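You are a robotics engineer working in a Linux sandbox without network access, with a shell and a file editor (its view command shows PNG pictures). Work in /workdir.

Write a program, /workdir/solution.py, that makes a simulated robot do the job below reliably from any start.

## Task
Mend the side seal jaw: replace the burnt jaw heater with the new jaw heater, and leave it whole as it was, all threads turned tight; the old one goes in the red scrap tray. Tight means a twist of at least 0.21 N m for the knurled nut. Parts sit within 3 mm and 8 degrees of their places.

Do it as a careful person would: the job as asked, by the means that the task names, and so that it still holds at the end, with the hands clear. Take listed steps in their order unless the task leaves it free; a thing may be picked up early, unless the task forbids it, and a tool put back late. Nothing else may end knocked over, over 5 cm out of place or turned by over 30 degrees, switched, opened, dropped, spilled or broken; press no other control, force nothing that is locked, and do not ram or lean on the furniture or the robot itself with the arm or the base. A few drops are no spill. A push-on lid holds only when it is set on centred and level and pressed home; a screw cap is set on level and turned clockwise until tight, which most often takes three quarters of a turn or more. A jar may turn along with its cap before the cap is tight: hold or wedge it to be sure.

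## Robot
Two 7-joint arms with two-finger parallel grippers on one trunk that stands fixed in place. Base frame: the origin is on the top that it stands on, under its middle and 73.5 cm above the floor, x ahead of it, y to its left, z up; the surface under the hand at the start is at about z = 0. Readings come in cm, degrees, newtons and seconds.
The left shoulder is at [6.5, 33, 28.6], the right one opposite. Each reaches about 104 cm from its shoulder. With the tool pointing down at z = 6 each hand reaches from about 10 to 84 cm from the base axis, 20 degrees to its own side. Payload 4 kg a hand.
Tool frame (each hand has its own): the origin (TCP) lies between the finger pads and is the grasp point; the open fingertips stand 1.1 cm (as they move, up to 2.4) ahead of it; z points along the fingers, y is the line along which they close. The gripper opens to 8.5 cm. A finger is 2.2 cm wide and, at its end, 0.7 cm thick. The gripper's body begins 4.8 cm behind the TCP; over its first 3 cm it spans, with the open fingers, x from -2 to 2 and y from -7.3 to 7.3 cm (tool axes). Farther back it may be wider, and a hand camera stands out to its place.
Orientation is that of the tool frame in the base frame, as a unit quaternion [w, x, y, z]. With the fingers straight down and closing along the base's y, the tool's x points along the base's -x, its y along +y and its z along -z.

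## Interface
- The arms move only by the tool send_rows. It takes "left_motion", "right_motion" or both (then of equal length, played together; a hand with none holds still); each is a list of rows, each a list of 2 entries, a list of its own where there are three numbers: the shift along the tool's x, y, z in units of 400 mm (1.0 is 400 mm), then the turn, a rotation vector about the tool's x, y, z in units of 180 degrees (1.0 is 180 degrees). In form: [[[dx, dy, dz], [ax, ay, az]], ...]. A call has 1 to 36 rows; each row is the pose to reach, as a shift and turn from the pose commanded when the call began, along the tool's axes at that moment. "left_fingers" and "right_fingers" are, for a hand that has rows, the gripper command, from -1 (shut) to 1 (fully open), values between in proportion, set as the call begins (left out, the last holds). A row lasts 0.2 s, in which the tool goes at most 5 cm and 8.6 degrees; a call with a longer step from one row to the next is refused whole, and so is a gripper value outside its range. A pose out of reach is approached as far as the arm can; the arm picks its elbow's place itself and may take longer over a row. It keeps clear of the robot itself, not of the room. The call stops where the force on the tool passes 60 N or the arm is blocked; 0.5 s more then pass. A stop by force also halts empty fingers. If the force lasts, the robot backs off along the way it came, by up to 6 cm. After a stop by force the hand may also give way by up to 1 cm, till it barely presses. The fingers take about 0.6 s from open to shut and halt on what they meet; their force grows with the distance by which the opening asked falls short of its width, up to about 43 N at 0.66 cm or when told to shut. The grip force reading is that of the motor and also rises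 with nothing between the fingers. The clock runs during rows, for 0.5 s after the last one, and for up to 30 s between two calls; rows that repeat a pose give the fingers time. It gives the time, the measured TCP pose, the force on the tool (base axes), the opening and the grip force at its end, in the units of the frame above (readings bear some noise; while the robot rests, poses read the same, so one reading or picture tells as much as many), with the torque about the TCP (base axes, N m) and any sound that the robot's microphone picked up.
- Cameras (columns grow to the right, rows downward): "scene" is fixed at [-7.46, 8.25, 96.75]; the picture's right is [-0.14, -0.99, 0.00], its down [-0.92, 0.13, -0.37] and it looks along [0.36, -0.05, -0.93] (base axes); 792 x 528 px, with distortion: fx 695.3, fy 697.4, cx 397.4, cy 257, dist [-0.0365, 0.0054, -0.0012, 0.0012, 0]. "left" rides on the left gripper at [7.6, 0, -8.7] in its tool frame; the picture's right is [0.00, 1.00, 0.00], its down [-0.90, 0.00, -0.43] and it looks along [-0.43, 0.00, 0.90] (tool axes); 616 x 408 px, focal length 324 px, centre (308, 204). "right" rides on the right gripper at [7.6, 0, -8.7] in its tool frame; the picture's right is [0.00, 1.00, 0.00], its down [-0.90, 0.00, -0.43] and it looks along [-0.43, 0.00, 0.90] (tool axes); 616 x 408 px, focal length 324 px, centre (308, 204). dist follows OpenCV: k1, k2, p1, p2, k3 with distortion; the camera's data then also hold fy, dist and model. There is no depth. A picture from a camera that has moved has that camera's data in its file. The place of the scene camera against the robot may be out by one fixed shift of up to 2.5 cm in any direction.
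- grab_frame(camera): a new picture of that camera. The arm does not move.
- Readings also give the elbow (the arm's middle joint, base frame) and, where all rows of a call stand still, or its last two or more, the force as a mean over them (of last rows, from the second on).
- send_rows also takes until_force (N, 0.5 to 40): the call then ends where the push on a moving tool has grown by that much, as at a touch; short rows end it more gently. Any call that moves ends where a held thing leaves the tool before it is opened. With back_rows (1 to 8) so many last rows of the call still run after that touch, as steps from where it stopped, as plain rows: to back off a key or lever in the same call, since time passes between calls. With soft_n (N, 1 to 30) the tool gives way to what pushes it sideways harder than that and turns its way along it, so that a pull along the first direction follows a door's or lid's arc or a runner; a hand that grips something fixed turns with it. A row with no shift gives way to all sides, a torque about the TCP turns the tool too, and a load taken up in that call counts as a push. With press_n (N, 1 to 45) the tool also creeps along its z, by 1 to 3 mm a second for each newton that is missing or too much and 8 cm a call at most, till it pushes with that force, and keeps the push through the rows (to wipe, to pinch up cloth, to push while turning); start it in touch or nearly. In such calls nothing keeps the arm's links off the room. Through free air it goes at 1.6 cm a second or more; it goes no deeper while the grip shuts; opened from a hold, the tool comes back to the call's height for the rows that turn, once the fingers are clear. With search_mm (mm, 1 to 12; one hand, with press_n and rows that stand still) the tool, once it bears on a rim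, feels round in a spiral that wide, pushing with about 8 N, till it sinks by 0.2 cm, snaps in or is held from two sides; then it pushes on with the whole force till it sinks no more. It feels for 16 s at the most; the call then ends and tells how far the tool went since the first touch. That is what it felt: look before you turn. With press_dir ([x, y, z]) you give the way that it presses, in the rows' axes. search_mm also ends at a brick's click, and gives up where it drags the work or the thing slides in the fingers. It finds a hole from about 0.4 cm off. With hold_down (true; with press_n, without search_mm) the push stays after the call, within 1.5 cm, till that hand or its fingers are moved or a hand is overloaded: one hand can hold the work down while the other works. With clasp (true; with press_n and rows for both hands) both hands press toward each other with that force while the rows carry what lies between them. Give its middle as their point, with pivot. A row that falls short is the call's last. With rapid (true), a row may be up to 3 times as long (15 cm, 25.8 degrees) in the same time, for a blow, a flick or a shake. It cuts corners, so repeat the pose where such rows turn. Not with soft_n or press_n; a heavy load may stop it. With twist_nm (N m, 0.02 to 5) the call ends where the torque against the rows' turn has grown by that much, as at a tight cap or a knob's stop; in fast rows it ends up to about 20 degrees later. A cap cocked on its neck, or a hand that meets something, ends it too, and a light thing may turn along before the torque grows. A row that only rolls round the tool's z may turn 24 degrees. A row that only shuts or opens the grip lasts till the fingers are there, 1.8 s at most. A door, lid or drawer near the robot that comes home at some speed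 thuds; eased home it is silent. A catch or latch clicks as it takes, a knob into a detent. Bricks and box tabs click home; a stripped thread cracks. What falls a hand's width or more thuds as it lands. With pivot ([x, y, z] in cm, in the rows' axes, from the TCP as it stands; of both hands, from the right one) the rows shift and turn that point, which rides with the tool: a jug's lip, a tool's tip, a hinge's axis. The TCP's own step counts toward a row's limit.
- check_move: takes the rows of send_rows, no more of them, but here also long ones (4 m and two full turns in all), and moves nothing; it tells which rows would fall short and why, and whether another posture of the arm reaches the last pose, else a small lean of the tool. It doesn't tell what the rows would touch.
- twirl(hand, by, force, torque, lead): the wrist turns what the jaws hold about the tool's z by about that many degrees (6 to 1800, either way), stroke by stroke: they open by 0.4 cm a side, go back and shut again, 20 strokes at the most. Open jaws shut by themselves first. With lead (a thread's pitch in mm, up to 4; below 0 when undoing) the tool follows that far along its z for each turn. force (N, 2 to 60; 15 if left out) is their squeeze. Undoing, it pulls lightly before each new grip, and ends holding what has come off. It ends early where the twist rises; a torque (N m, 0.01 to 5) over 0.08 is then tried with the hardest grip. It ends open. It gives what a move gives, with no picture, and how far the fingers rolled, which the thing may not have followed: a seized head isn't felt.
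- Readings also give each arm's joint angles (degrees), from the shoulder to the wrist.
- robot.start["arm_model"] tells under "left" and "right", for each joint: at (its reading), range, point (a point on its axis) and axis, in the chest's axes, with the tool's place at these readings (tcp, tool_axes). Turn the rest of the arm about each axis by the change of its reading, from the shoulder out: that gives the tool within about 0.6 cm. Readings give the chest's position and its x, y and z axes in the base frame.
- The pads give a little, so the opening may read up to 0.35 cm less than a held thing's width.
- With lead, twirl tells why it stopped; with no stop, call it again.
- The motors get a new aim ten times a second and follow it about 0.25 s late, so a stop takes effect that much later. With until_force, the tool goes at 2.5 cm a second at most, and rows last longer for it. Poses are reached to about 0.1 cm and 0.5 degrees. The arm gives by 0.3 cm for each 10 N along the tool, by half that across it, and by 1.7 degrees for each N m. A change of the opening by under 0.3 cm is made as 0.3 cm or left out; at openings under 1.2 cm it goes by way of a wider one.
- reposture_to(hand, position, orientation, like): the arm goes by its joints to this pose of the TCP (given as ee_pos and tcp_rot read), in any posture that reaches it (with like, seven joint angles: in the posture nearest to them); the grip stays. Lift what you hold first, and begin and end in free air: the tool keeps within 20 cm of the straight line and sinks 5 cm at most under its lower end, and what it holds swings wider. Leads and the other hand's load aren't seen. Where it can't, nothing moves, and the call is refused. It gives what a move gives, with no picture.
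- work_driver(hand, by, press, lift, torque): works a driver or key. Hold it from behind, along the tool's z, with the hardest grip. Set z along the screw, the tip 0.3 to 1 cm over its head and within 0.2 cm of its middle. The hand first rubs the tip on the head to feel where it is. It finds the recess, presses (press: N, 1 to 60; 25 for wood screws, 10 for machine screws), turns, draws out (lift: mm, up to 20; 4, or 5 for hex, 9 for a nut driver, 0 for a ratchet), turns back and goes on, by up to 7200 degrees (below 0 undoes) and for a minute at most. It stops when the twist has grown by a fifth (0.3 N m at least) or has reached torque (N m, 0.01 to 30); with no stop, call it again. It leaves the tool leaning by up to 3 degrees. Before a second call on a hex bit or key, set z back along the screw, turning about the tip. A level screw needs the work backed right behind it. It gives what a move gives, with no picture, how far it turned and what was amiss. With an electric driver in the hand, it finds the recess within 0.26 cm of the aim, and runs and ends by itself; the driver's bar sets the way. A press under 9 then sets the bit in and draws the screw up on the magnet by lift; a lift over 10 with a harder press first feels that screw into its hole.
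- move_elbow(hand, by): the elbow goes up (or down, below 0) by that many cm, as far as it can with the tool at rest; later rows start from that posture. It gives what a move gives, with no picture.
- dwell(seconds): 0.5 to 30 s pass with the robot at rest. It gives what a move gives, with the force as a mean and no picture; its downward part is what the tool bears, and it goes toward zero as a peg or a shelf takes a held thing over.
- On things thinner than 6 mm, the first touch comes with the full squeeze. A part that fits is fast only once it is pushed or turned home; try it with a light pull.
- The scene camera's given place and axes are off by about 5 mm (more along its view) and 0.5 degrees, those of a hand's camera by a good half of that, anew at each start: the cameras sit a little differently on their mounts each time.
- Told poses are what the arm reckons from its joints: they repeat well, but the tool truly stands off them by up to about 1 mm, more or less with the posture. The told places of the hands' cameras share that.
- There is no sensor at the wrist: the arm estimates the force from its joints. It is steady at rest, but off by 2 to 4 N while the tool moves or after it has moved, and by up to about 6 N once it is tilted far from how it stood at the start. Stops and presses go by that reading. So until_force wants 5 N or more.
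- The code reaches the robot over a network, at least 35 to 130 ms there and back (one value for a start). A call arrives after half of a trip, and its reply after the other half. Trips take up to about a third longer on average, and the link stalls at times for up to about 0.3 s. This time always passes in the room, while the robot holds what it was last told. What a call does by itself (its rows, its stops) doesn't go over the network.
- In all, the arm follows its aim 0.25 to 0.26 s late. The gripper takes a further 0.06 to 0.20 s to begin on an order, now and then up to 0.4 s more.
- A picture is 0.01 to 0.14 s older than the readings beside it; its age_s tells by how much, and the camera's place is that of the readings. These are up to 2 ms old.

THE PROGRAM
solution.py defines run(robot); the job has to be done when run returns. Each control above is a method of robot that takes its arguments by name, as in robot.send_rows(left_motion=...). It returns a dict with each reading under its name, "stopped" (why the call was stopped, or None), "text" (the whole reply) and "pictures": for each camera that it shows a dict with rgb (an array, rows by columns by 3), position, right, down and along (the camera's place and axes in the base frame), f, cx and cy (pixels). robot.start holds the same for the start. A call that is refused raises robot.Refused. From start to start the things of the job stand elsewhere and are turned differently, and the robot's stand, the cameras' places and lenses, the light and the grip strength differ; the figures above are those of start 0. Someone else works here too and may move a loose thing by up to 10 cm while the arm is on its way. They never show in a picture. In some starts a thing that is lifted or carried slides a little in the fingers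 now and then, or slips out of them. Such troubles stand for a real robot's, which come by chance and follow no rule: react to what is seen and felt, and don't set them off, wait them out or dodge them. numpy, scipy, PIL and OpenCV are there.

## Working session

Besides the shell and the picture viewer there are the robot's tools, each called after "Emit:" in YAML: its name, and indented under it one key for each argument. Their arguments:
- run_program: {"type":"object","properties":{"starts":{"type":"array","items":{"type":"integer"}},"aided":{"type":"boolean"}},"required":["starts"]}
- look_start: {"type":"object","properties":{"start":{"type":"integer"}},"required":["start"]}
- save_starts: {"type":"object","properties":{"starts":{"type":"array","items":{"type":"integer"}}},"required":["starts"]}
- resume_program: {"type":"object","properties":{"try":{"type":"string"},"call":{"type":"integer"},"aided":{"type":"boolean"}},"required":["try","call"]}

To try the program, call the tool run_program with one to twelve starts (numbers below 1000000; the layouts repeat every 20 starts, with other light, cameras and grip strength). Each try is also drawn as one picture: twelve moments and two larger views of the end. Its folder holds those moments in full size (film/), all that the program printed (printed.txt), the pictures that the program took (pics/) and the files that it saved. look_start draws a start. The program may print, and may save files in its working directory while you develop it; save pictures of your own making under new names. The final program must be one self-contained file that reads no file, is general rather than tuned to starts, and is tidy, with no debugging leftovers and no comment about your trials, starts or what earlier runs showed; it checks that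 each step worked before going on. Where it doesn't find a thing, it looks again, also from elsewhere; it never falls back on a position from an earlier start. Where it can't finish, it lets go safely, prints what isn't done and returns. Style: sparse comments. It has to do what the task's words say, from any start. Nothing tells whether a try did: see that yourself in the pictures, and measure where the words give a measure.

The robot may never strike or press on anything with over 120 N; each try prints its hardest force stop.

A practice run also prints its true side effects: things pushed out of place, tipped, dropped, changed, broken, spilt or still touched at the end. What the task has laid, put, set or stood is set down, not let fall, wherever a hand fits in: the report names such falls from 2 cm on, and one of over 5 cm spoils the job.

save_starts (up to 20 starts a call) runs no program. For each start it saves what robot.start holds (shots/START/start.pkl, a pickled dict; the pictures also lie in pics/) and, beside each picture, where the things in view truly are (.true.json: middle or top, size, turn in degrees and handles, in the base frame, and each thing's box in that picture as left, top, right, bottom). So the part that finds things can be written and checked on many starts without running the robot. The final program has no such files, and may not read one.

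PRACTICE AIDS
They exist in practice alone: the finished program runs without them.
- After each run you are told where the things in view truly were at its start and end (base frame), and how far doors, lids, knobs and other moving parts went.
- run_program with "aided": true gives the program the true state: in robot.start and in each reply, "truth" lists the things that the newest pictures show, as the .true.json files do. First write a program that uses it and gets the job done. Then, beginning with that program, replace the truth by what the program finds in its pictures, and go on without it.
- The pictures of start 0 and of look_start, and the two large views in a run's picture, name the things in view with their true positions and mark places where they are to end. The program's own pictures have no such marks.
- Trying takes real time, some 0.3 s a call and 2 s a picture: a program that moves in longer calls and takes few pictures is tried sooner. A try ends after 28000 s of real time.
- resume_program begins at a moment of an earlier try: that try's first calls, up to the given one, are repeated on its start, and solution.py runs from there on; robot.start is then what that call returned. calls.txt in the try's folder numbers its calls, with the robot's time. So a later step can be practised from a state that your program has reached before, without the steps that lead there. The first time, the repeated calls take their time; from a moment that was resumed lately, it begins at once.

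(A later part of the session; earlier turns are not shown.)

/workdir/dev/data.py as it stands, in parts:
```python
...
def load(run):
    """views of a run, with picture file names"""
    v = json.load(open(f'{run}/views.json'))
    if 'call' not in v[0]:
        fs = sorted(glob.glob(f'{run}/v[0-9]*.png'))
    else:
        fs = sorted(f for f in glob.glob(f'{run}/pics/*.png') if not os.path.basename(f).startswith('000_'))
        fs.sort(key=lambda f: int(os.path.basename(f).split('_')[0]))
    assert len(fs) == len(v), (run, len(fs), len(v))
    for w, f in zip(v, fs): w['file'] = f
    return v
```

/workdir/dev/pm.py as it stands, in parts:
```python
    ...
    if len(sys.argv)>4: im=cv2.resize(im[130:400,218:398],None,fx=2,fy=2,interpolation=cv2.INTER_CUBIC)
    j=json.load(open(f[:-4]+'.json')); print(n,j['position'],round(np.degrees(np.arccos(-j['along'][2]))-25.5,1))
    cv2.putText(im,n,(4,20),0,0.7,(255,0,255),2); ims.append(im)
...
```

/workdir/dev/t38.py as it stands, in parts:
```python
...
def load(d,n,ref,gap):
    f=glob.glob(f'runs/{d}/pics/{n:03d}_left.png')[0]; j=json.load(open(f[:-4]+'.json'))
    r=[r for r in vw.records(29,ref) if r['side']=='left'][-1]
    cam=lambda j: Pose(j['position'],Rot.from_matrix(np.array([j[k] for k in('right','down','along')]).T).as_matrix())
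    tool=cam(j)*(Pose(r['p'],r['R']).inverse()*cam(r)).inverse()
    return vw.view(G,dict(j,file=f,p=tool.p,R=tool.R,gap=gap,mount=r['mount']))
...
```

View /tmp/chk.png

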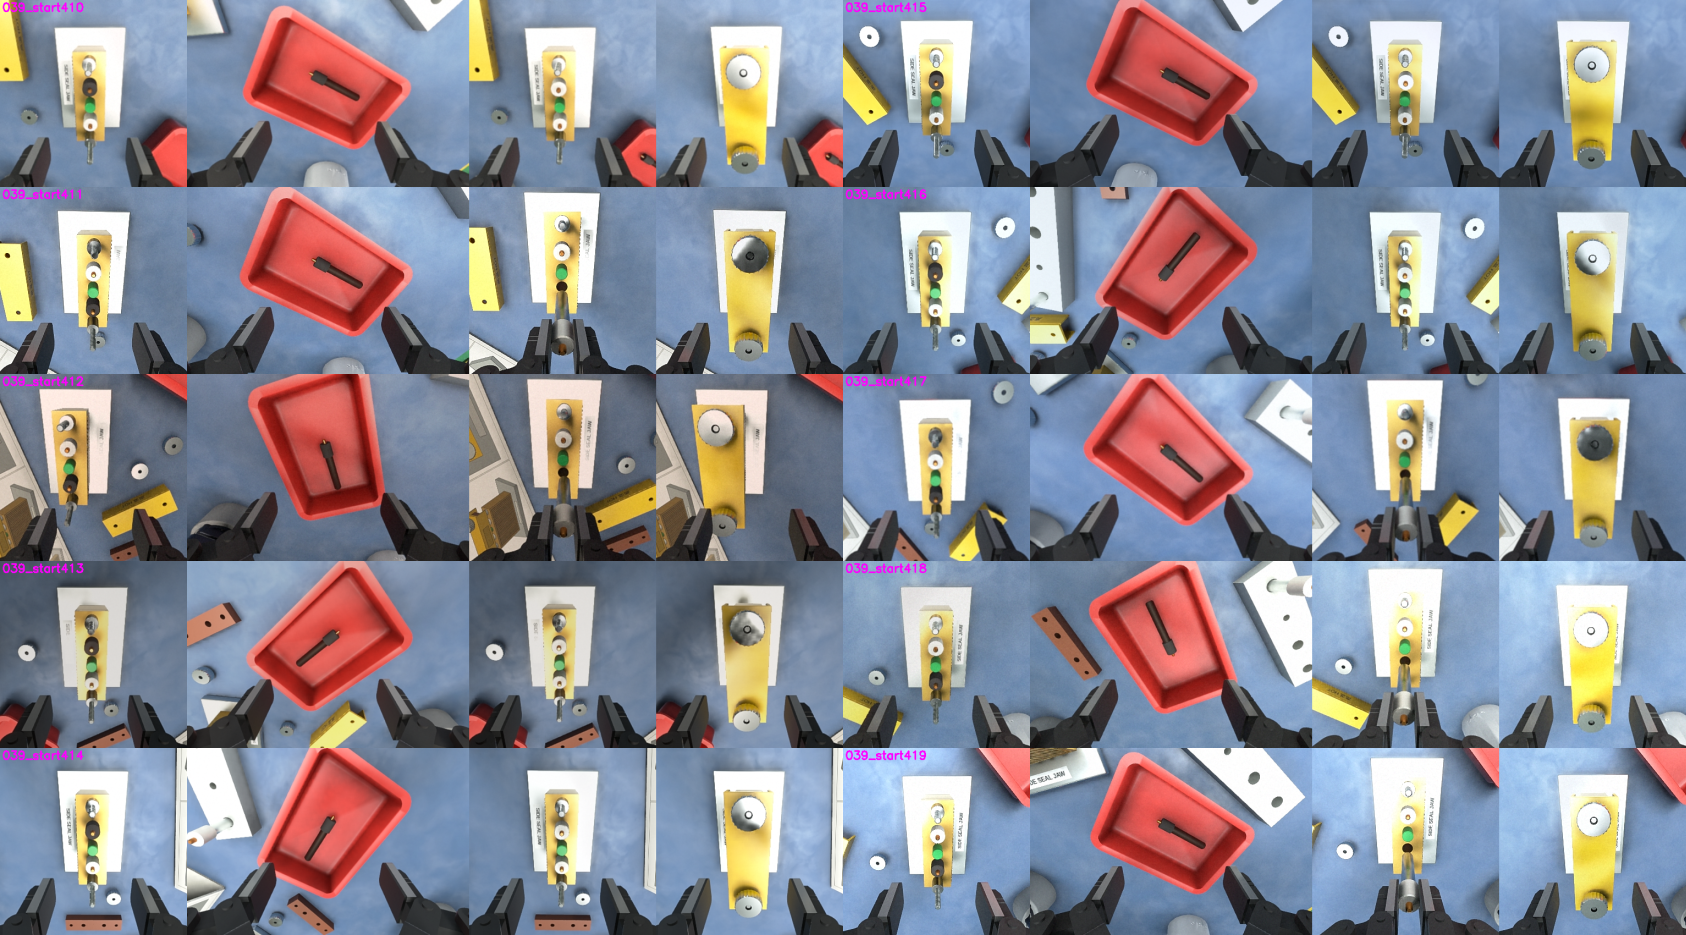

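```bash
cd /workdir && cat > dev/chk2.py <<'E'
"""chk2.py RUN starts: the checking pictures of the jaw after the tray picture."""
import sys, glob, json, cv2, numpy as np
rows=[]
for s in sys.argv[2].split(','):
    d=f'/workdir/runs/{sys.argv[1]}_start{s}'; P=[]
    for f in sorted(glob.glob(d+'/pics/*.png')):
        if 'scene' in f: continue
        P.append((f,np.array(json.load(open(f[:-4]+'.json'))['position'])))
    same=[f for f,p in P if np.linalg.norm(p-P[-1][1])<1.2][-8:]
    row=np.hstack([cv2.imread(f)[:380,178:438] for f in same]); cv2.putText(row,s,(4,20),0,0.7,(255,0,255),2); rows.append(cv2.resize(row,None,fx=.75,fy=.75,interpolation=cv2.INTER_AREA))
cv2.imwrite('/tmp/chk2.png',np.vstack(rows))
E
python3 dev/chk2.py 039 411,414,417,418,419; ls runs/039_start415/pics | grep png | tr '\n' ' '; cat dev/pm.py
```

```text
000_left.png 000_right.png 000_scene.png 004_right.png 008_left.png 013_left.png 016_left.png 018_left.png 021_left.png 023_left.png 028_left.png 080_left.png 087_left.png 090_left.png 094_left.png 139_left.png 146_left.png 150_left.png 153_left.png 158_left.png 163_left.png 165_left.png 168_left.png 174_left.png 180_left.png 183_left.png 184_left.png 188_left.png 192_left.png 194_left.png 196_left.png 199_left.png 201_left.png 203_left.png 206_left.png 207_left.png 211_left.png 216_left.png 225_left.png 228_left.png 230_left.png 232_left.png 236_left.png 242_left.png 246_left.png 250_left.png 254_left.png 257_left.png 261_left.png 264_left.png 269_left.png 271_left.png 274_left.png 279_left.png 282_left.png 285_left.png 288_left.png 292_left.png 296_left.png 299_left.png 302_left.png 306_left.png 309_left.png 347_left.png 351_left.png 356_left.png 361_left.png 364_left.png 367_left.png 372_left.png 375_left.png 412_left.png """pm.py DIR n1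,n2,... [ncols] [crop]: montage of a try's own pictures"""
import sys, glob, cv2, numpy as np, json
d=sys.argv[1]; ns=sys.argv[2].split(','); nc=int(sys.argv[3]) if len(sys.argv)>3 else 4
ims=[]
for n in ns:
    f=[f for f in glob.glob(f'/workdir/runs/{d}/pics/{int(n):03d}_*.png') if 'scene' not in f][0]
    im=cv2.imread(f)
    if len(sys.argv)>4: im=cv2.resize(im[130:400,218:398],None,fx=2,fy=2,interpolation=cv2.INTER_CUBIC)
    j=json.load(open(f[:-4]+'.json')); print(n,j['position'],round(np.degrees(np.arccos(-j['along'][2]))-25.5,1))
    cv2.putText(im,n,(4,20),0,0.7,(255,0,255),2); ims.append(im)
while len(ims)%nc: ims.append(ims[0]*0)
cv2.imwrite('/tmp/m.png',np.vstack([np.hstack(ims[i:i+nc]) for i in range(0,len(ims),nc)]))
```

View /tmp/chk2.png

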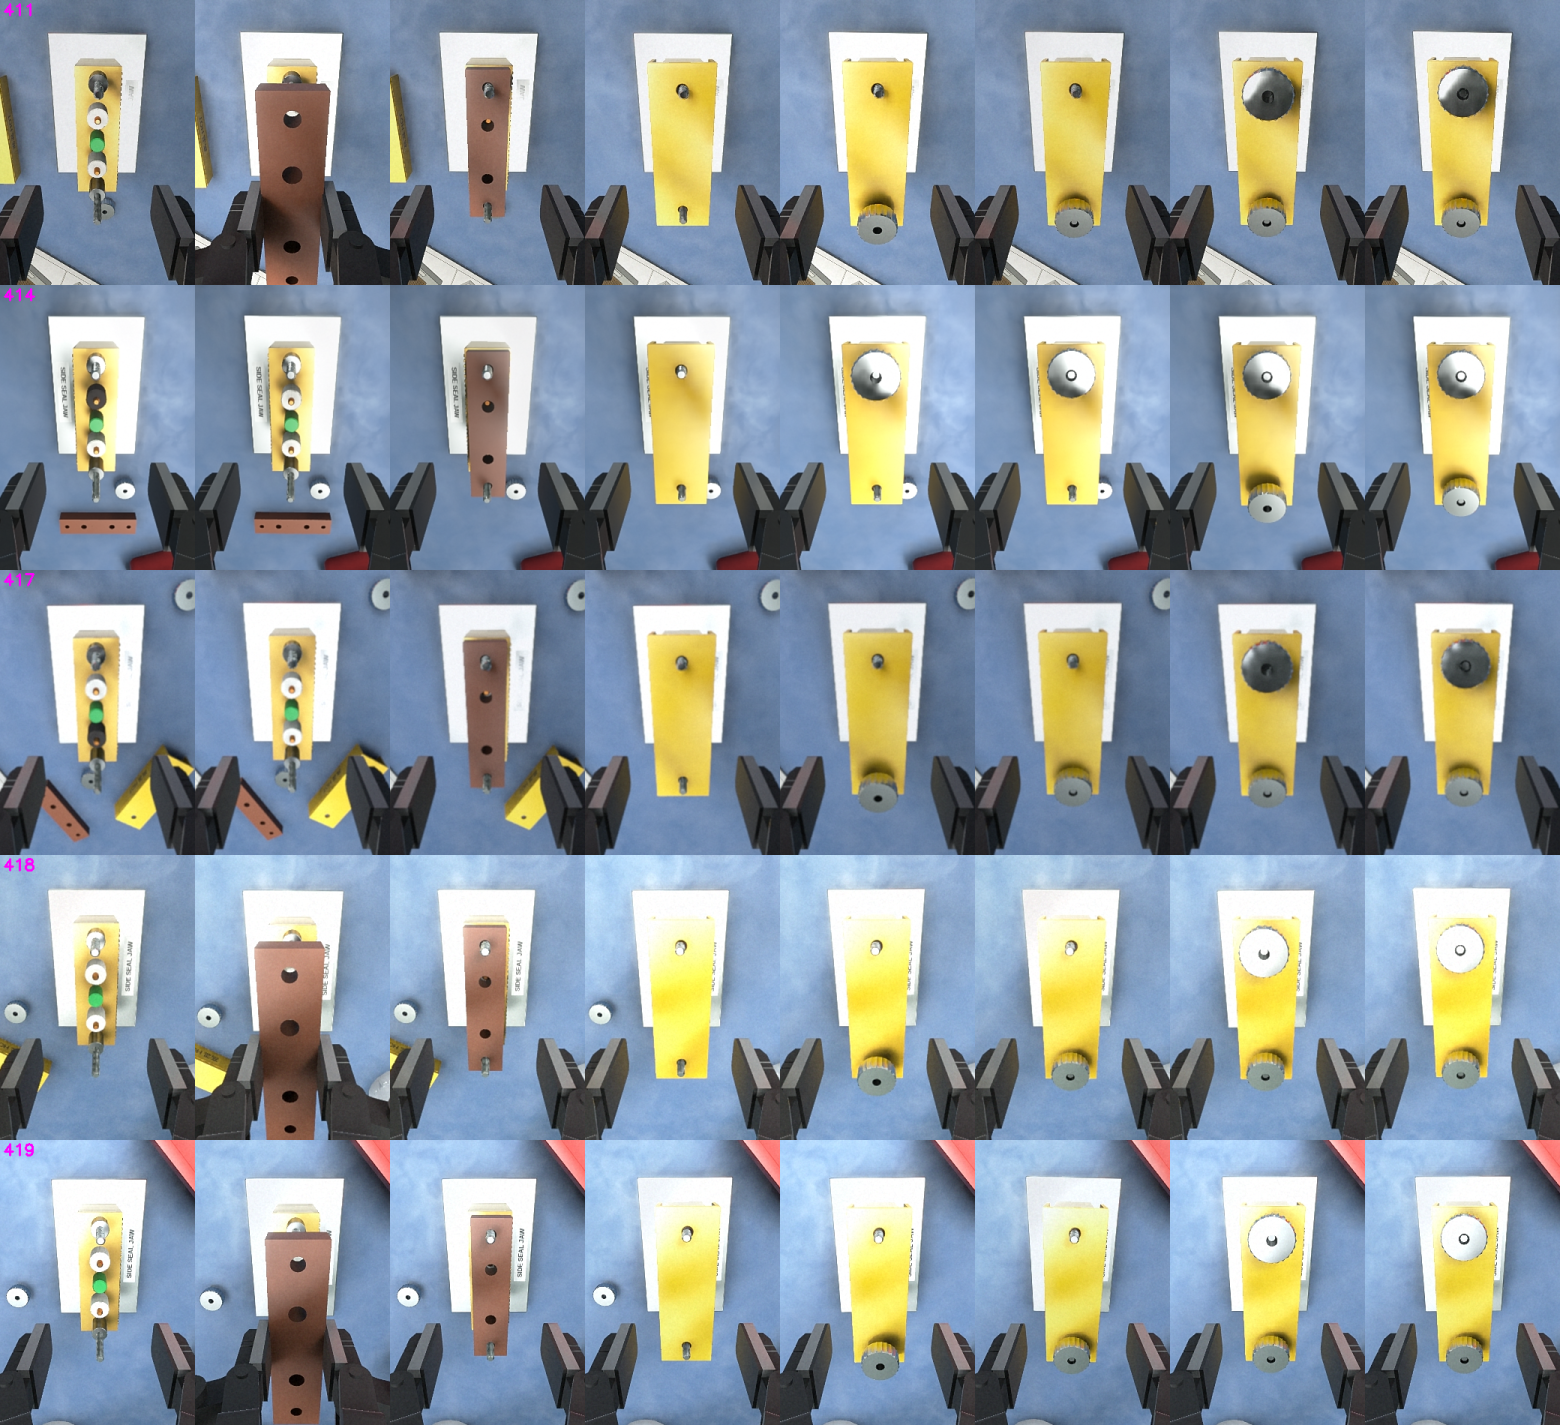

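```bash
cd /workdir && python3 dev/pm.py 039_start415 188,192,199,216,225,228 3
```

```text
188 [42.75, 2.28, 20.3] -0.4
192 [40.13, 6.59, 32.75] -0.1
199 [29.0, -3.39, 27.83] -0.1
216 [30.55, -34.8, 26.67] -0.1
225 [23.09, -28.59, 21.93] -0.1
228 [33.32, -34.23, 21.91] -0.1
```

View /tmp/m.png

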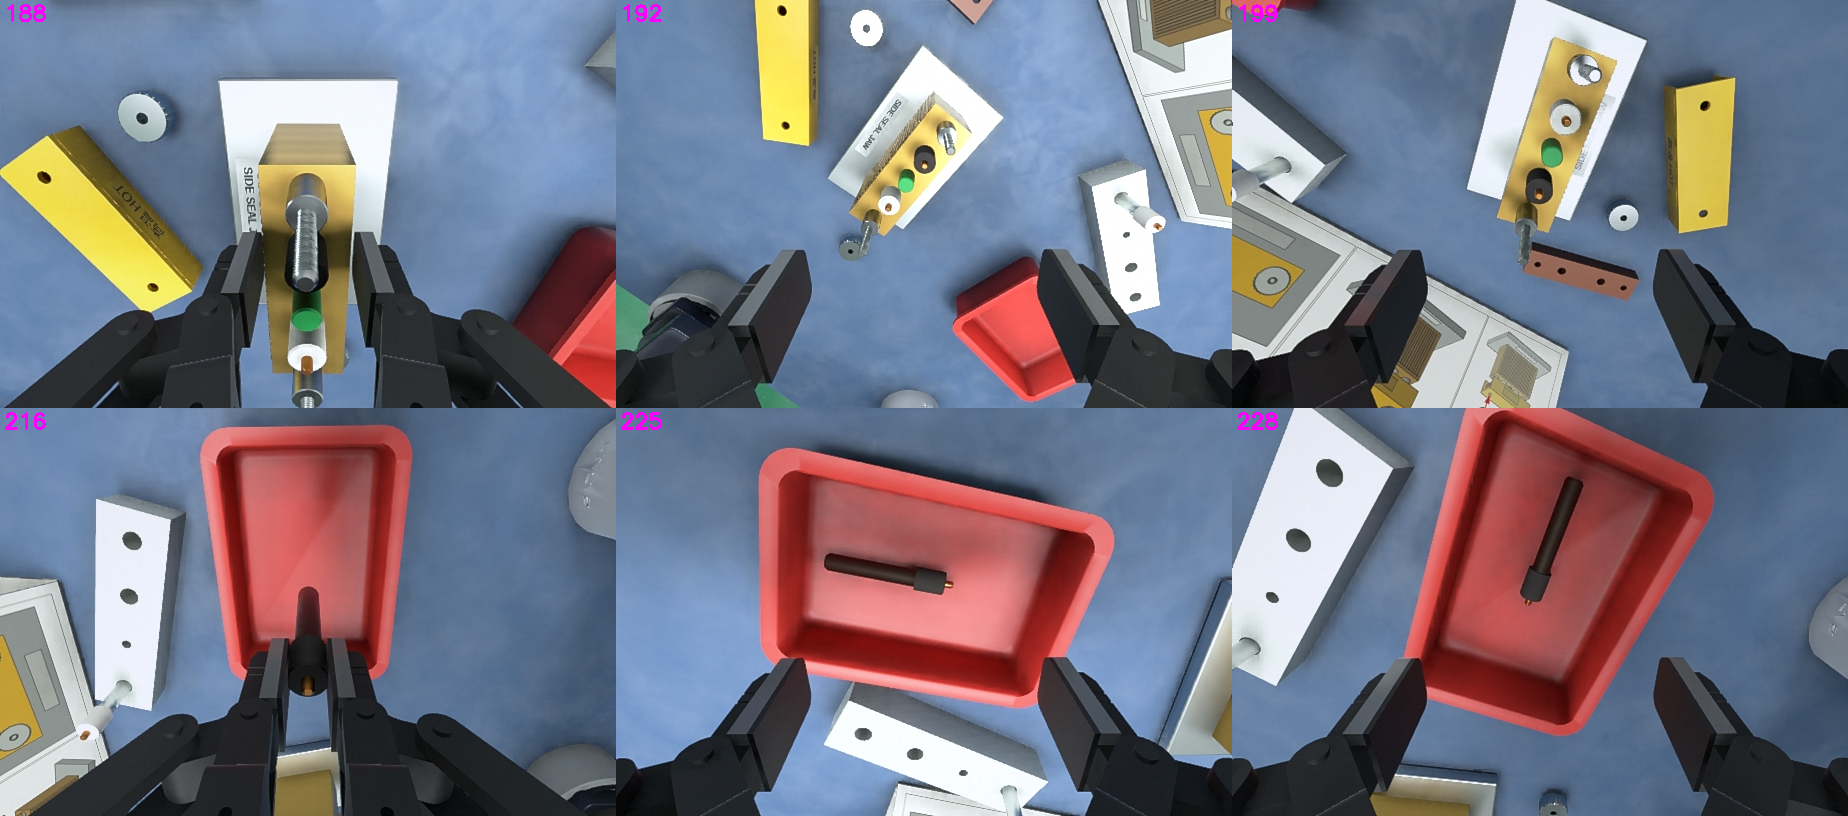

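Emit:
run_program:
  starts: [420,421,422,423,424,425,426,427,428,429]
  aided: false

```text
start 420: the program ran to its end; ended at 782 s after 332 calls; force stops 0; side effects: none; picture: runs/040_start420/film.png
truly, at the start (base frame, cm): side seal jaw middle [28.8, 14.5, 7.2], turned -64.0 degrees; jaw heater middle [43.1, -14.4, 5.0], turned -121.0 degrees; heat guard middle [28.8, 14.5, 11.5], turned -64.0 degrees; knurled nut middle [26.8, 18.6, 13.7], turned -64.0 degrees; knurled nut middle [30.8, 10.4, 13.7], turned -64.0 degrees; red scrap tray top [25.5, -22.0, 0.4], turned -90.0 degrees; leaflet middle [54.7, 15.5, 13.3], turned -89.0 degrees; heater holder middle [39.6, -20.1, 1.7], turned -121.0 degrees; scrap tray middle [25.5, -22.0, 2.5], turned -90.0 degrees
truly, at the end (base frame, cm): side seal jaw middle [28.7, 14.5, 7.2], turned -65.0 degrees; heat guard middle [28.7, 14.4, 11.5], turned -65.0 degrees; knurled nut middle [26.8, 18.6, 13.7], turned -106.0 degrees; knurled nut middle [30.7, 10.3, 13.7], turned 125.0 degrees; burnt jaw heater middle [25.5, -23.4, 1.1], turned 156.0 degrees; red scrap tray top [25.5, -22.0, 0.4], turned -90.0 degrees; leaflet middle [54.7, 15.5, 13.3], turned -89.0 degrees
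The heater is replaced and both nuts are tight.

start 421: the program ran to its end; ended at 808 s after 329 calls; force stops 0; side effects: none; picture: runs/040_start421/film.png
truly, at the start (base frame, cm): side seal jaw middle [40.8, 9.5, 7.2], turned -115.0 degrees; jaw heater middle [51.0, -6.6, 5.0], turned -119.0 degrees; terminal bar middle [40.8, 9.5, 11.8], turned -115.0 degrees; heat guard middle [40.8, 9.5, 11.5], turned -115.0 degrees; knurled nut middle [42.8, 13.6, 13.7], turned -115.0 degrees; knurled nut middle [38.9, 5.3, 13.7], turned -115.0 degrees; red scrap tray top [30.5, -17.0, 0.4], turned -90.0 degrees; scrap tray middle [30.5, -17.0, 2.5], turned -90.0 degrees; heater holder middle [47.8, -12.5, 1.7], turned -119.0 degrees; leaflet middle [66.3, 9.5, 13.3], turned -89.0 degrees
truly, at the end (base frame, cm): side seal jaw middle [40.8, 9.6, 7.2], turned -116.0 degrees; terminal bar middle [40.8, 9.6, 11.7], turned -116.0 degrees; heat guard middle [40.8, 9.5, 11.5], turned -116.0 degrees; knurled nut middle [42.8, 13.7, 13.7], turned -140.0 degrees; knurled nut middle [38.8, 5.4, 13.7], turned -32.0 degrees; burnt jaw heater middle [30.4, -18.7, 1.1], turned -161.0 degrees; red scrap tray top [30.5, -17.0, 0.4], turned -90.0 degrees; leaflet middle [66.3, 9.5, 13.3], turned -89.0 degrees; heater holder middle [47.8, -12.5, 1.7], turned -119.0 degrees; scrap tray middle [30.5, -17.0, 2.5], turned -90.0 degrees
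The heater is replaced and both nuts are tight.

start 422: the program ran to its end; ended at 867 s after 332 calls; force stops 0; side effects: none; picture: runs/040_start422/film.png
truly, at the start (base frame, cm): side seal jaw middle [29.0, 21.1, 7.2], turned -104.0 degrees; jaw heater middle [51.7, -11.1, 5.0], turned -98.0 degrees; terminal bar middle [29.0, 21.1, 11.8], turned -104.0 degrees; heat guard middle [29.0, 21.1, 11.5], turned -104.0 degrees; knurled nut middle [30.1, 25.6, 13.7], turned -104.0 degrees; knurled nut middle [27.9, 16.7, 13.7], turned -104.0 degrees; red scrap tray top [30.5, -17.0, 0.4], turned -90.0 degrees; scrap tray middle [30.5, -17.0, 2.5], turned -90.0 degrees; heater holder middle [50.8, -17.7, 1.7], turned -98.0 degrees; leaflet middle [64.4, 22.5, 13.3], turned -92.0 degrees
truly, at the end (base frame, cm): side seal jaw middle [29.1, 21.2, 7.2], turned -104.0 degrees; terminal bar middle [29.1, 21.2, 11.7], turned -104.0 degrees; heat guard middle [29.1, 21.2, 11.5], turned -104.0 degrees; knurled nut middle [30.2, 25.7, 13.7], turned 131.0 degrees; knurled nut middle [27.9, 16.7, 13.7], turned 61.0 degrees; burnt jaw heater middle [30.5, -18.6, 1.1], turned -105.0 degrees; red scrap tray top [30.5, -17.0, 0.4], turned -90.0 degrees; leaflet middle [64.4, 22.5, 13.3], turned -92.0 degrees
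The heater is replaced and both nuts are tight.

start 423: the program ran to its end; ended at 832 s after 359 calls; force stops 0; side effects: none; picture: runs/040_start423/film.png
truly, at the start (base frame, cm): side seal jaw middle [31.4, 31.5, 7.2], turned -125.0 degrees; jaw heater middle [48.9, -6.4, 5.0], turned -100.0 degrees; terminal bar middle [31.4, 31.5, 11.8], turned -125.0 degrees; heat guard middle [31.4, 31.5, 11.5], turned -125.0 degrees; knurled nut middle [34.1, 35.2, 13.7], turned -125.0 degrees; knurled nut middle [28.8, 27.7, 13.7], turned -125.0 degrees; red scrap tray top [30.5, -12.0, 0.4], turned -90.0 degrees; scrap tray middle [30.5, -12.0, 2.5], turned -90.0 degrees; heater holder middle [47.8, -13.0, 1.7], turned -100.0 degrees; leaflet middle [64.8, 20.2, 13.3], turned -94.0 degrees
truly, at the end (base frame, cm): side seal jaw middle [31.4, 31.5, 7.2], turned -125.0 degrees; terminal bar middle [31.5, 31.5, 11.7], turned -125.0 degrees; heat guard middle [31.5, 31.5, 11.5], turned -125.0 degrees; knurled nut middle [34.1, 35.2, 13.7], turned 144.0 degrees; knurled nut middle [28.7, 27.7, 13.7], turned 16.0 degrees; burnt jaw heater middle [30.5, -14.1, 1.1], turned 99.0 degrees; red scrap tray top [30.5, -12.0, 0.4], turned -90.0 degrees; leaflet middle [64.8, 20.2, 13.3], turned -94.0 degrees
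the new heater slipped out of the fingers; trying again
The heater is replaced and both nuts are tight.

start 424: the program ran to its end; ended at 782 s after 336 calls; force stops 0; side effects: none; picture: runs/040_start424/film.png
truly, at the start (base frame, cm): side seal jaw middle [33.8, 5.5, 7.2], turned -54.0 degrees; jaw heater middle [41.1, -12.5, 5.0], turned -61.0 degrees; jaw heater middle [35.1, 3.8, 7.2], turned -54.0 degrees; heat probe middle [33.8, 5.5, 7.9], turned -54.0 degrees; terminal bar middle [33.8, 5.5, 11.8], turned -54.0 degrees; heat guard middle [33.8, 5.5, 11.5], turned -54.0 degrees; knurled nut middle [31.2, 9.2, 13.7], turned -54.0 degrees; knurled nut middle [36.5, 1.8, 13.7], turned -54.0 degrees; burnt jaw heater middle [32.6, 7.2, 7.2], turned -54.0 degrees; red scrap tray top [30.5, -27.0, 0.4], turned -90.0 degrees; heater holder middle [44.3, -18.4, 1.7], turned -61.0 degrees; scrap tray middle [30.5, -27.0, 2.5], turned -90.0 degrees; leaflet middle [65.8, 2.4, 13.3], turned -91.0 degrees
truly, at the end (base frame, cm): side seal jaw middle [33.8, 5.5, 7.2], turned -54.0 degrees; jaw heater middle [32.5, 7.2, 7.2], turned -63.0 degrees; jaw heater middle [35.0, 3.8, 7.2], turned -54.0 degrees; heat probe middle [33.8, 5.5, 7.9], turned -54.0 degrees; terminal bar middle [33.8, 5.4, 11.7], turned -54.0 degrees; heat guard middle [33.7, 5.4, 11.5], turned -54.0 degrees; knurled nut middle [31.1, 9.2, 13.7], turned 98.0 degrees; knurled nut middle [36.5, 1.7, 13.7], turned 110.0 degrees; burnt jaw heater middle [30.4, -28.8, 1.1], turned -161.0 degrees; red scrap tray top [30.5, -27.0, 0.4], turned -90.0 degrees; leaflet middle [65.8, 2.4, 13.3], turned -91.0 degrees; heater holder middle [44.3, -18.4, 1.7], turned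 -61.0 degrees; scrap tray middle [30.5, -27.0, 2.5], turned -90.0 degrees
The heater is replaced and both nuts are tight.

start 425: the program ran to its end; ended at 797 s after 339 calls; force stops 0; side effects: none; picture: runs/040_start425/film.png
truly, at the start (base frame, cm): side seal jaw middle [29.7, 9.3, 7.2], turned -120.0 degrees; jaw heater middle [46.7, -4.4, 5.0], turned -97.0 degrees; terminal bar middle [29.7, 9.3, 11.8], turned -120.0 degrees; heat guard middle [29.7, 9.3, 11.5], turned -120.0 degrees; knurled nut middle [32.0, 13.2, 13.7], turned -120.0 degrees; knurled nut middle [27.4, 5.3, 13.7], turned -120.0 degrees; leaflet middle [64.9, 3.1, 13.3], turned -86.0 degrees; heater holder middle [45.9, -11.1, 1.7], turned -97.0 degrees; scrap tray middle [30.5, -17.0, 2.5], turned -90.0 degrees
truly, at the end (base frame, cm): side seal jaw middle [29.7, 9.2, 7.2], turned -121.0 degrees; terminal bar middle [29.7, 9.2, 11.7], turned -121.0 degrees; heat guard middle [29.6, 9.2, 11.5], turned -121.0 degrees; knurled nut middle [32.0, 13.2, 13.7], turned 147.0 degrees; knurled nut middle [27.3, 5.3, 13.7], turned 136.0 degrees; burnt jaw heater middle [30.4, -18.6, 1.1], turned -13.0 degrees; red scrap tray top [30.5, -17.0, 0.4], turned -90.0 degrees; heater holder middle [45.9, -11.1, 1.7], turned -97.0 degrees; scrap tray middle [30.5, -17.0, 2.5], turned -90.0 degrees; leaflet middle [64.9, 3.1, 13.3], turned -86.0 degrees
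the second nut is not between the fingers; trying again
The heater is replaced and both nuts are tight.

start 426: the program ran to its end; ended at 795 s after 366 calls; force stops 0; side effects: none; picture: runs/040_start426/film.png
truly, at the start (base frame, cm): side seal jaw middle [13.3, 3.5, 7.2], turned -71.0 degrees; jaw heater middle [36.4, -8.8, 5.0], turned -81.0 degrees; heat guard middle [13.3, 3.5, 11.5], turned -71.0 degrees; knurled nut middle [11.7, 7.9, 13.7], turned -71.0 degrees; knurled nut middle [14.8, -0.8, 13.7], turned -71.0 degrees; red scrap tray top [20.5, -22.0, 0.4], turned -90.0 degrees; heater holder middle [37.5, -15.5, 1.7], turned -81.0 degrees; leaflet middle [55.7, -1.0, 13.3], turned -90.0 degrees; scrap tray middle [20.5, -22.0, 2.5], turned -90.0 degrees
truly, at the end (base frame, cm): side seal jaw middle [13.3, 3.5, 7.2], turned -71.0 degrees; heat guard middle [13.3, 3.5, 11.5], turned -71.0 degrees; knurled nut middle [11.8, 7.8, 13.7], turned 174.0 degrees; knurled nut middle [14.8, -0.9, 13.7], turned -165.0 degrees; burnt jaw heater middle [20.4, -24.0, 1.1], turned -168.0 degrees; red scrap tray top [20.5, -22.0, 0.4], turned -90.0 degrees; scrap tray middle [20.5, -22.0, 2.5], turned -90.0 degrees; heater holder middle [37.5, -15.5, 1.7], turned -81.0 degrees
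The heater is replaced and both nuts are tight.

start 427: the program ran to its end; ended at 812 s after 334 calls; force stops 0; side effects: none; picture: runs/040_start427/film.png
truly, at the start (base frame, cm): side seal jaw middle [22.2, 19.8, 7.2], turned -29.0 degrees; jaw heater middle [39.8, -10.3, 5.0], turned -79.0 degrees; jaw heater middle [24.0, 18.8, 7.2], turned -29.0 degrees; heat probe middle [22.2, 19.8, 7.9], turned -29.0 degrees; heat guard middle [22.2, 19.8, 11.5], turned -29.0 degrees; knurled nut middle [18.2, 22.0, 13.7], turned -29.0 degrees; knurled nut middle [26.2, 17.6, 13.7], turned -29.0 degrees; burnt jaw heater middle [20.4, 20.8, 7.2], turned -29.0 degrees; leaflet middle [59.2, 5.8, 13.3], turned -89.0 degrees; heater holder middle [41.2, -16.9, 1.7], turned -79.0 degrees
truly, at the end (base frame, cm): side seal jaw middle [22.2, 19.8, 7.2], turned -28.0 degrees; jaw heater middle [20.3, 20.9, 7.2], turned -141.0 degrees; jaw heater middle [24.1, 18.9, 7.2], turned -28.0 degrees; heat probe middle [22.2, 19.9, 7.9], turned -28.0 degrees; terminal bar middle [22.2, 19.9, 11.7], turned -28.0 degrees; heat guard middle [22.3, 19.9, 11.5], turned -29.0 degrees; knurled nut middle [18.2, 22.0, 13.7], turned 153.0 degrees; knurled nut middle [26.2, 17.7, 13.7], turned 147.0 degrees; burnt jaw heater middle [25.5, -24.1, 1.1], turned 135.0 degrees; red scrap tray top [25.5, -22.0, 0.4], turned -90.0 degrees
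The heater is replaced and both nuts are tight.

start 428: the program ran to its end; ended at 940 s after 398 calls; force stops 0; side effects: none; picture: runs/040_start428/film.png
truly, at the start (base frame, cm): side seal jaw middle [35.0, 11.6, 7.2], turned -90.0 degrees; jaw heater middle [43.0, -3.1, 5.0], turned -105.0 degrees; terminal bar middle [35.0, 11.6, 11.8], turned -90.0 degrees; heat guard middle [35.0, 11.6, 11.5], turned -90.0 degrees; knurled nut middle [35.0, 16.2, 13.7], turned -90.0 degrees; knurled nut middle [35.1, 7.0, 13.7], turned -90.0 degrees; red scrap tray top [25.5, -12.0, 0.4], turned -90.0 degrees; heater holder middle [41.3, -9.7, 1.7], turned -105.0 degrees; leaflet middle [60.6, 19.9, 13.3], turned -87.0 degrees; scrap tray middle [25.5, -12.0, 2.5], turned -90.0 degrees
truly, at the end (base frame, cm): side seal jaw middle [35.0, 11.6, 7.2], turned -90.0 degrees; terminal bar middle [35.1, 11.5, 11.7], turned -90.0 degrees; heat guard middle [35.1, 11.5, 11.5], turned -90.0 degrees; knurled nut middle [35.0, 16.2, 13.7], turned 161.0 degrees; knurled nut middle [35.0, 7.0, 13.7], turned 8.0 degrees; burnt jaw heater middle [25.2, -12.9, 1.1], turned 175.0 degrees; red scrap tray top [25.5, -12.2, 0.4], turned -90.0 degrees; leaflet middle [60.6, 19.9, 13.3], turned -87.0 degrees; heater holder middle [41.3, -9.7, 1.7], turned -105.0 degrees; scrap tray middle [25.5, -12.2, 2.5], turned -90.0 degrees
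the first nut slipped out of the fingers; trying again
the terminal bar slipped out of the fingers; trying again
the burnt heater slipped out of the fingers; trying again
The heater is replaced and both nuts are tight.

start 429: the program ran to its end; ended at 762 s after 331 calls; force stops 0; side effects: none; picture: runs/040_start429/film.png
truly, at the start (base frame, cm): side seal jaw middle [22.7, 16.3, 7.2], turned -138.0 degrees; jaw heater middle [51.0, -9.7, 5.0], turned -118.0 degrees; jaw heater middle [21.2, 14.9, 7.2], turned -138.0 degrees; terminal bar middle [22.7, 16.3, 11.8], turned -138.0 degrees; heat guard middle [22.7, 16.3, 11.5], turned -138.0 degrees; knurled nut middle [26.1, 19.4, 13.7], turned -138.0 degrees; knurled nut middle [19.4, 13.2, 13.7], turned -138.0 degrees; burnt jaw heater middle [24.3, 17.7, 7.2], turned -138.0 degrees; red scrap tray top [30.5, -12.0, 0.4], turned -90.0 degrees; scrap tray middle [30.5, -12.0, 2.5], turned -90.0 degrees; leaflet middle [59.0, 20.8, 13.3], turned -94.0 degrees; heater holder middle [47.8, -15.7, 1.7], turned -118.0 degrees
truly, at the end (base frame, cm): side seal jaw middle [22.8, 16.2, 7.2], turned -137.0 degrees; jaw heater middle [24.3, 17.6, 7.2], turned -103.0 degrees; terminal bar middle [22.7, 16.2, 11.7], turned -137.0 degrees; heat guard middle [22.8, 16.3, 11.5], turned -137.0 degrees; knurled nut middle [26.1, 19.4, 13.7], turned 53.0 degrees; knurled nut middle [19.4, 13.1, 13.7], turned 41.0 degrees; burnt jaw heater middle [30.3, -13.8, 1.1], turned -13.0 degrees; red scrap tray top [30.5, -12.0, 0.4], turned -90.0 degrees; scrap tray middle [30.5, -12.0, 2.5], turned -90.0 degrees; leaflet middle [59.0, 20.8, 13.3], turned -94.0 degrees
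The heater is replaced and both nuts are tight.
```

```bash
cd /workdir && python3 dev/chk2.py 040 420,421,422,423,425,426,428; ls runs/040_start428/pics | grep png | tr '\n' ' '; echo; ls runs/040_start423/pics | grep png | tr '\n' ' '
```

```text
000_left.png 000_right.png 000_scene.png 004_right.png 008_left.png 012_left.png 015_left.png 017_left.png 020_left.png 022_left.png 027_left.png 079_left.png 081_left.png 084_left.png 087_left.png 091_left.png 094_left.png 097_left.png 100_left.png 145_left.png 150_left.png 154_left.png 157_left.png 162_left.png 168_left.png 170_left.png 173_left.png 179_left.png 181_left.png 183_left.png 185_left.png 189_left.png 192_left.png 194_left.png 195_left.png 199_left.png 205_left.png 207_left.png 209_left.png 211_left.png 215_left.png 218_left.png 220_left.png 223_left.png 228_left.png 235_left.png 237_left.png 239_left.png 242_left.png 246_left.png 251_left.png 255_left.png 260_left.png 263_left.png 268_left.png 274_left.png 279_left.png 282_left.png 287_left.png 291_left.png 296_left.png 299_left.png 304_left.png 310_left.png 313_left.png 317_left.png 320_left.png 325_left.png 330_left.png 333_left.png 336_left.png 340_left.png 344_left.png 381_left.png 383_left.png 387_left.png 393_left.png 396_left.png 399_left.png 402_left.png 405_left.png 409_left.png 413_left.png 449_left.png 
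000_left.png 000_right.png 000_scene.png 004_right.png 008_left.png 013_left.png 016_left.png 018_left.png 021_left.png 023_left.png 028_left.png 080_left.png 087_left.png 090_left.png 094_left.png 138_left.png 145_left.png 148_left.png 151_left.png 157_left.png 161_left.png 165_left.png 168_left.png 173_left.png 178_left.png 180_left.png 181_left.png 185_left.png 191_left.png 200_left.png 202_left.png 205_left.png 207_left.png 209_left.png 213_left.png 219_left.png 222_left.png 225_left.png 227_left.png 231_left.png 234_left.png 236_left.png 237_left.png 241_left.png 247_left.png 251_left.png 255_left.png 257_left.png 260_left.png 265_left.png 268_left.png 271_left.png 274_left.png 277_left.png 283_left.png 286_left.png 289_left.png 292_left.png 295_left.png 300_left.png 303_left.png 307_left.png 310_left.png 347_left.png 350_left.png 353_left.png 358_left.png 361_left.png 364_left.png 368_left.png 371_left.png 408_left.png 
```

View /tmp/chk2.png

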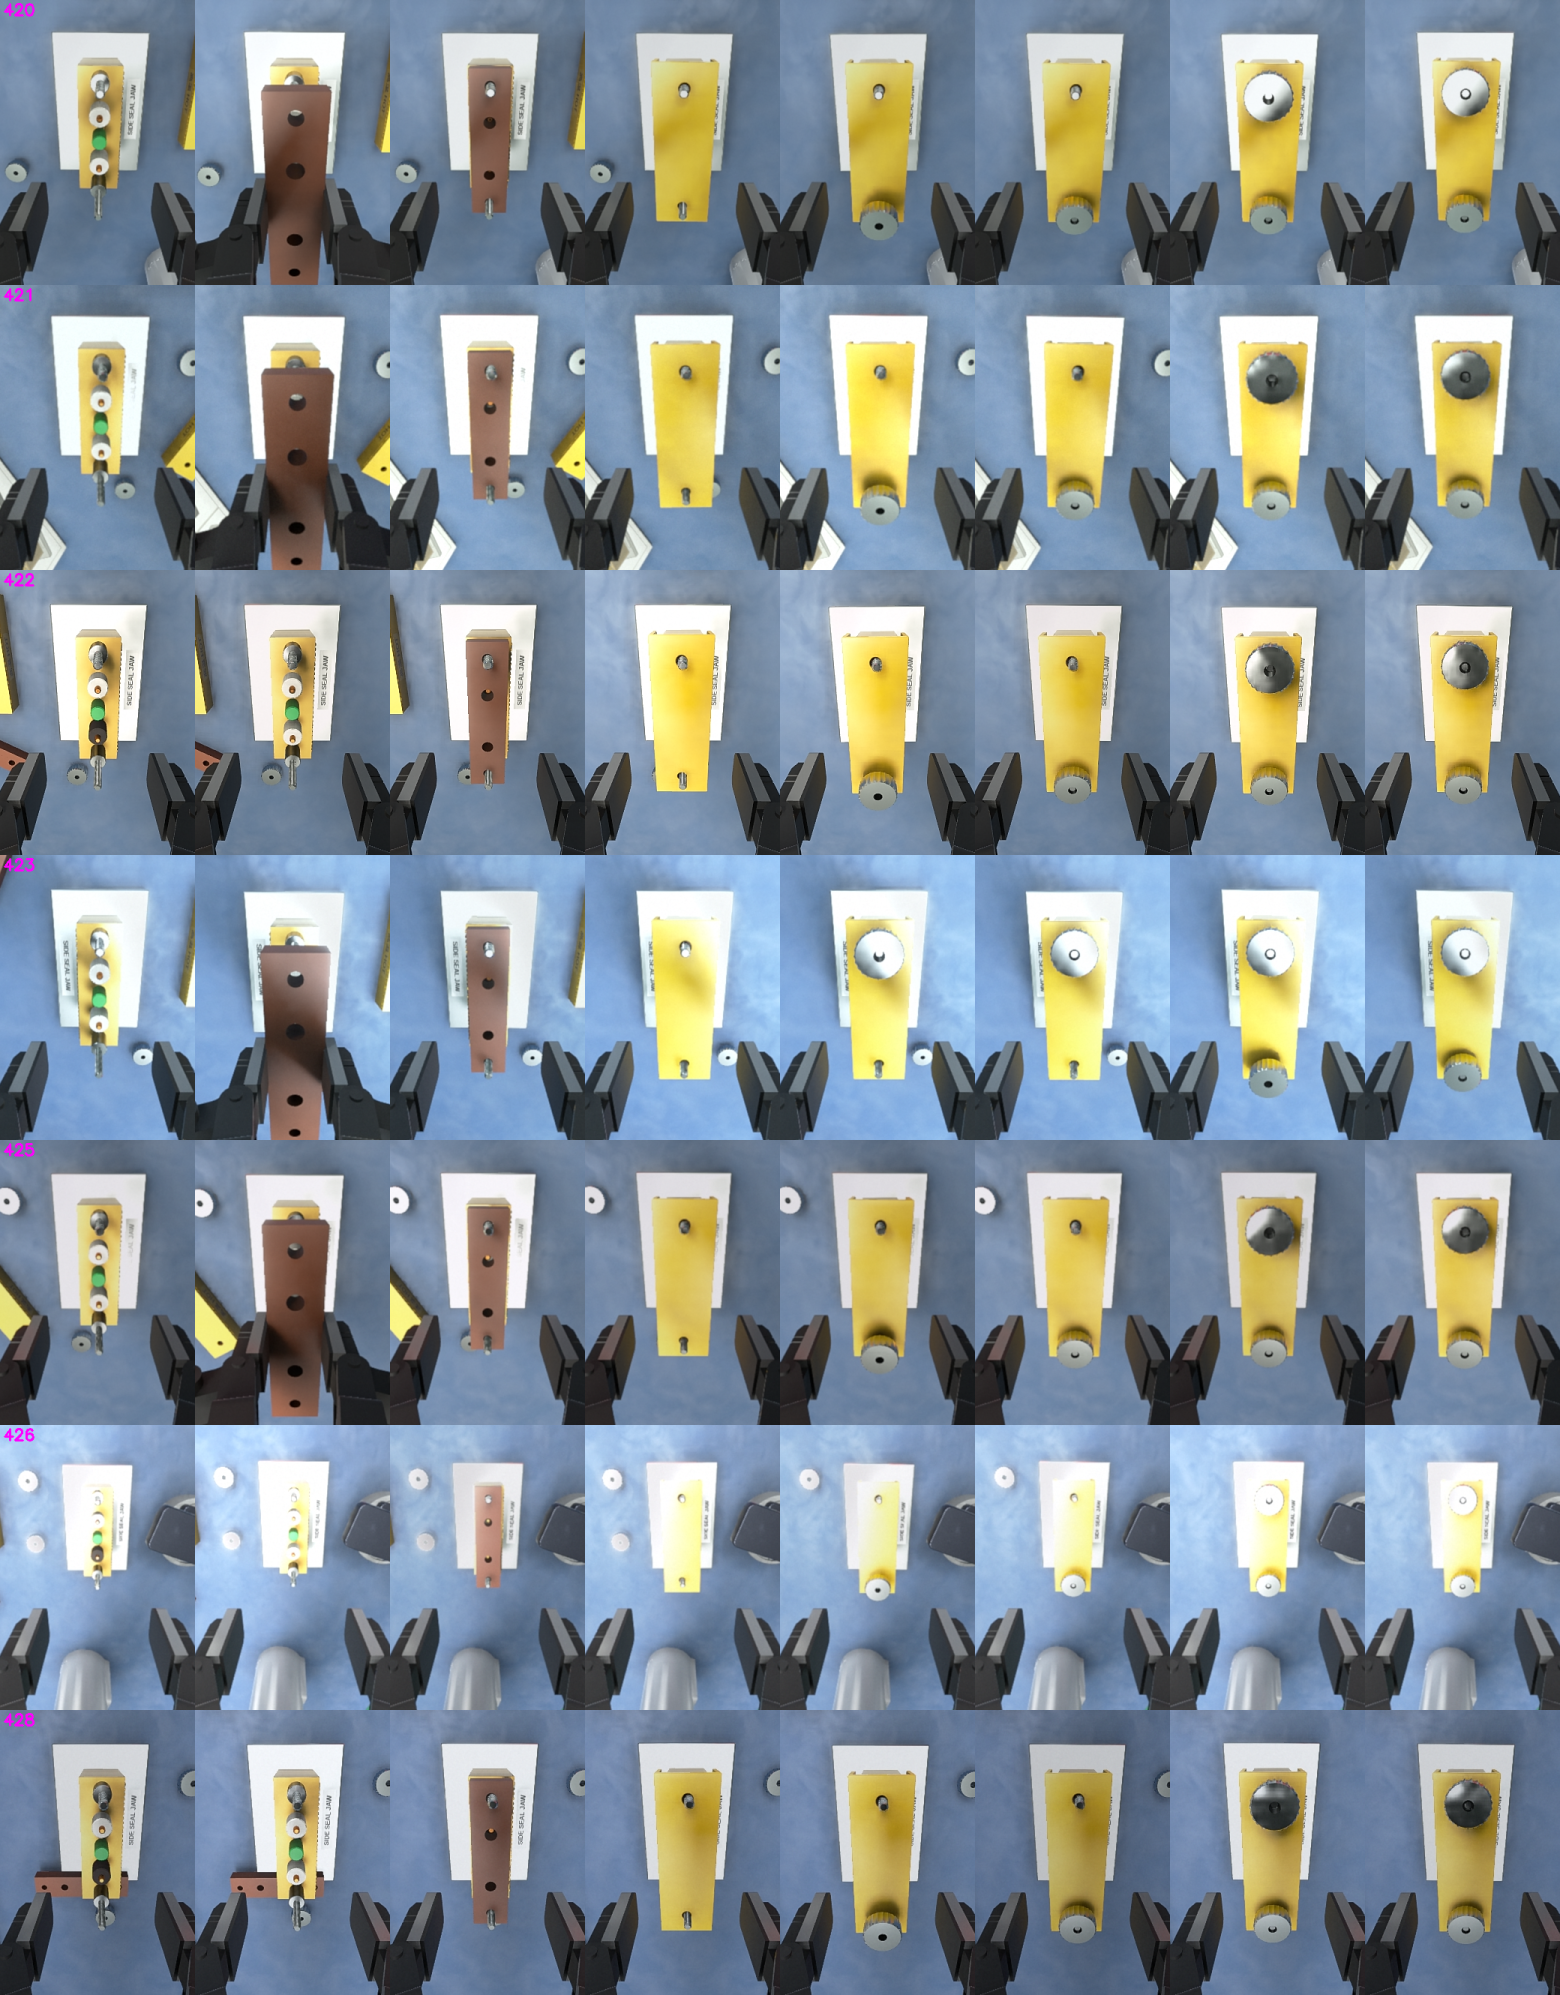

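```bash
cd /workdir && python3 dev/pm.py 040_start428 81,181,228,235,242,246,251,255,263 3 && cp /tmp/m.png /tmp/m1.png && python3 dev/pm.py 040_start423 219,222,231 3; sed -n 196,250p runs/040_start428/calls.txt | tr '\n' ';'
```

```text
81 [42.12, 16.22, 32.64] 0.2
181 [44.48, 17.74, 32.67] -0.1
228 [25.68, -20.04, 26.63] -0.1
235 [18.04, -14.0, 21.85] 0.0
242 [39.36, -17.39, 28.75] -0.4
246 [48.34, -8.62, 18.03] 0.1
251 [34.92, 5.95, 28.36] -0.1
255 [34.97, 5.95, 20.33] -0.1
263 [44.87, 19.45, 25.48] 0.1
219 [42.98, -11.0, 32.67] 0.2
222 [54.61, -11.46, 34.62] -0.1
231 [50.16, -7.44, 25.66] -0.2
196 447.6 s grab_frame;197 451.2 s send_rows;198 451.4 s grab_frame;199 455.1 s send_rows;200 455.2 s grab_frame;201 466.8 s send_rows;202 467.0 s grab_frame;203 469.6 s send_rows;204 470.4 s send_rows;205 472.5 s send_rows;206 472.6 s grab_frame;207 473.9 s send_rows;208 475.4 s send_rows;209 478.4 s send_rows;210 479.7 s send_rows;211 479.8 s grab_frame;212 480.9 s send_rows;213 488.8 s send_rows;214 490.1 s send_rows;215 490.3 s grab_frame;216 491.6 s send_rows;217 492.7 s send_rows;218 493.9 s send_rows;219 494.1 s grab_frame;220 497.5 s send_rows;221 498.3 s send_rows;222 498.5 s grab_frame;223 499.5 s send_rows;224 505.4 s send_rows;225 506.2 s send_rows;226 508.4 s send_rows;227 508.6 s grab_frame;228 509.8 s send_rows;229 513.1 s send_rows;230 517.9 s send_rows;231 518.8 s send_rows;232 518.9 s grab_frame;233 523.5 s send_rows;234 524.6 s send_rows;235 525.6 s send_rows;236 527.1 s send_rows;237 527.2 s grab_frame;238 528.8 s send_rows;239 530.8 s send_rows;240 531.0 s grab_frame;241 532.9 s send_rows;242 534.2 s send_rows;243 542.0 s send_rows;244 543.0 s send_rows;245 543.2 s grab_frame;246 544.4 s send_rows;247 550.1 s send_rows;248 550.2 s grab_frame;249 551.5 s send_rows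;250 552.5 s send_rows;
```

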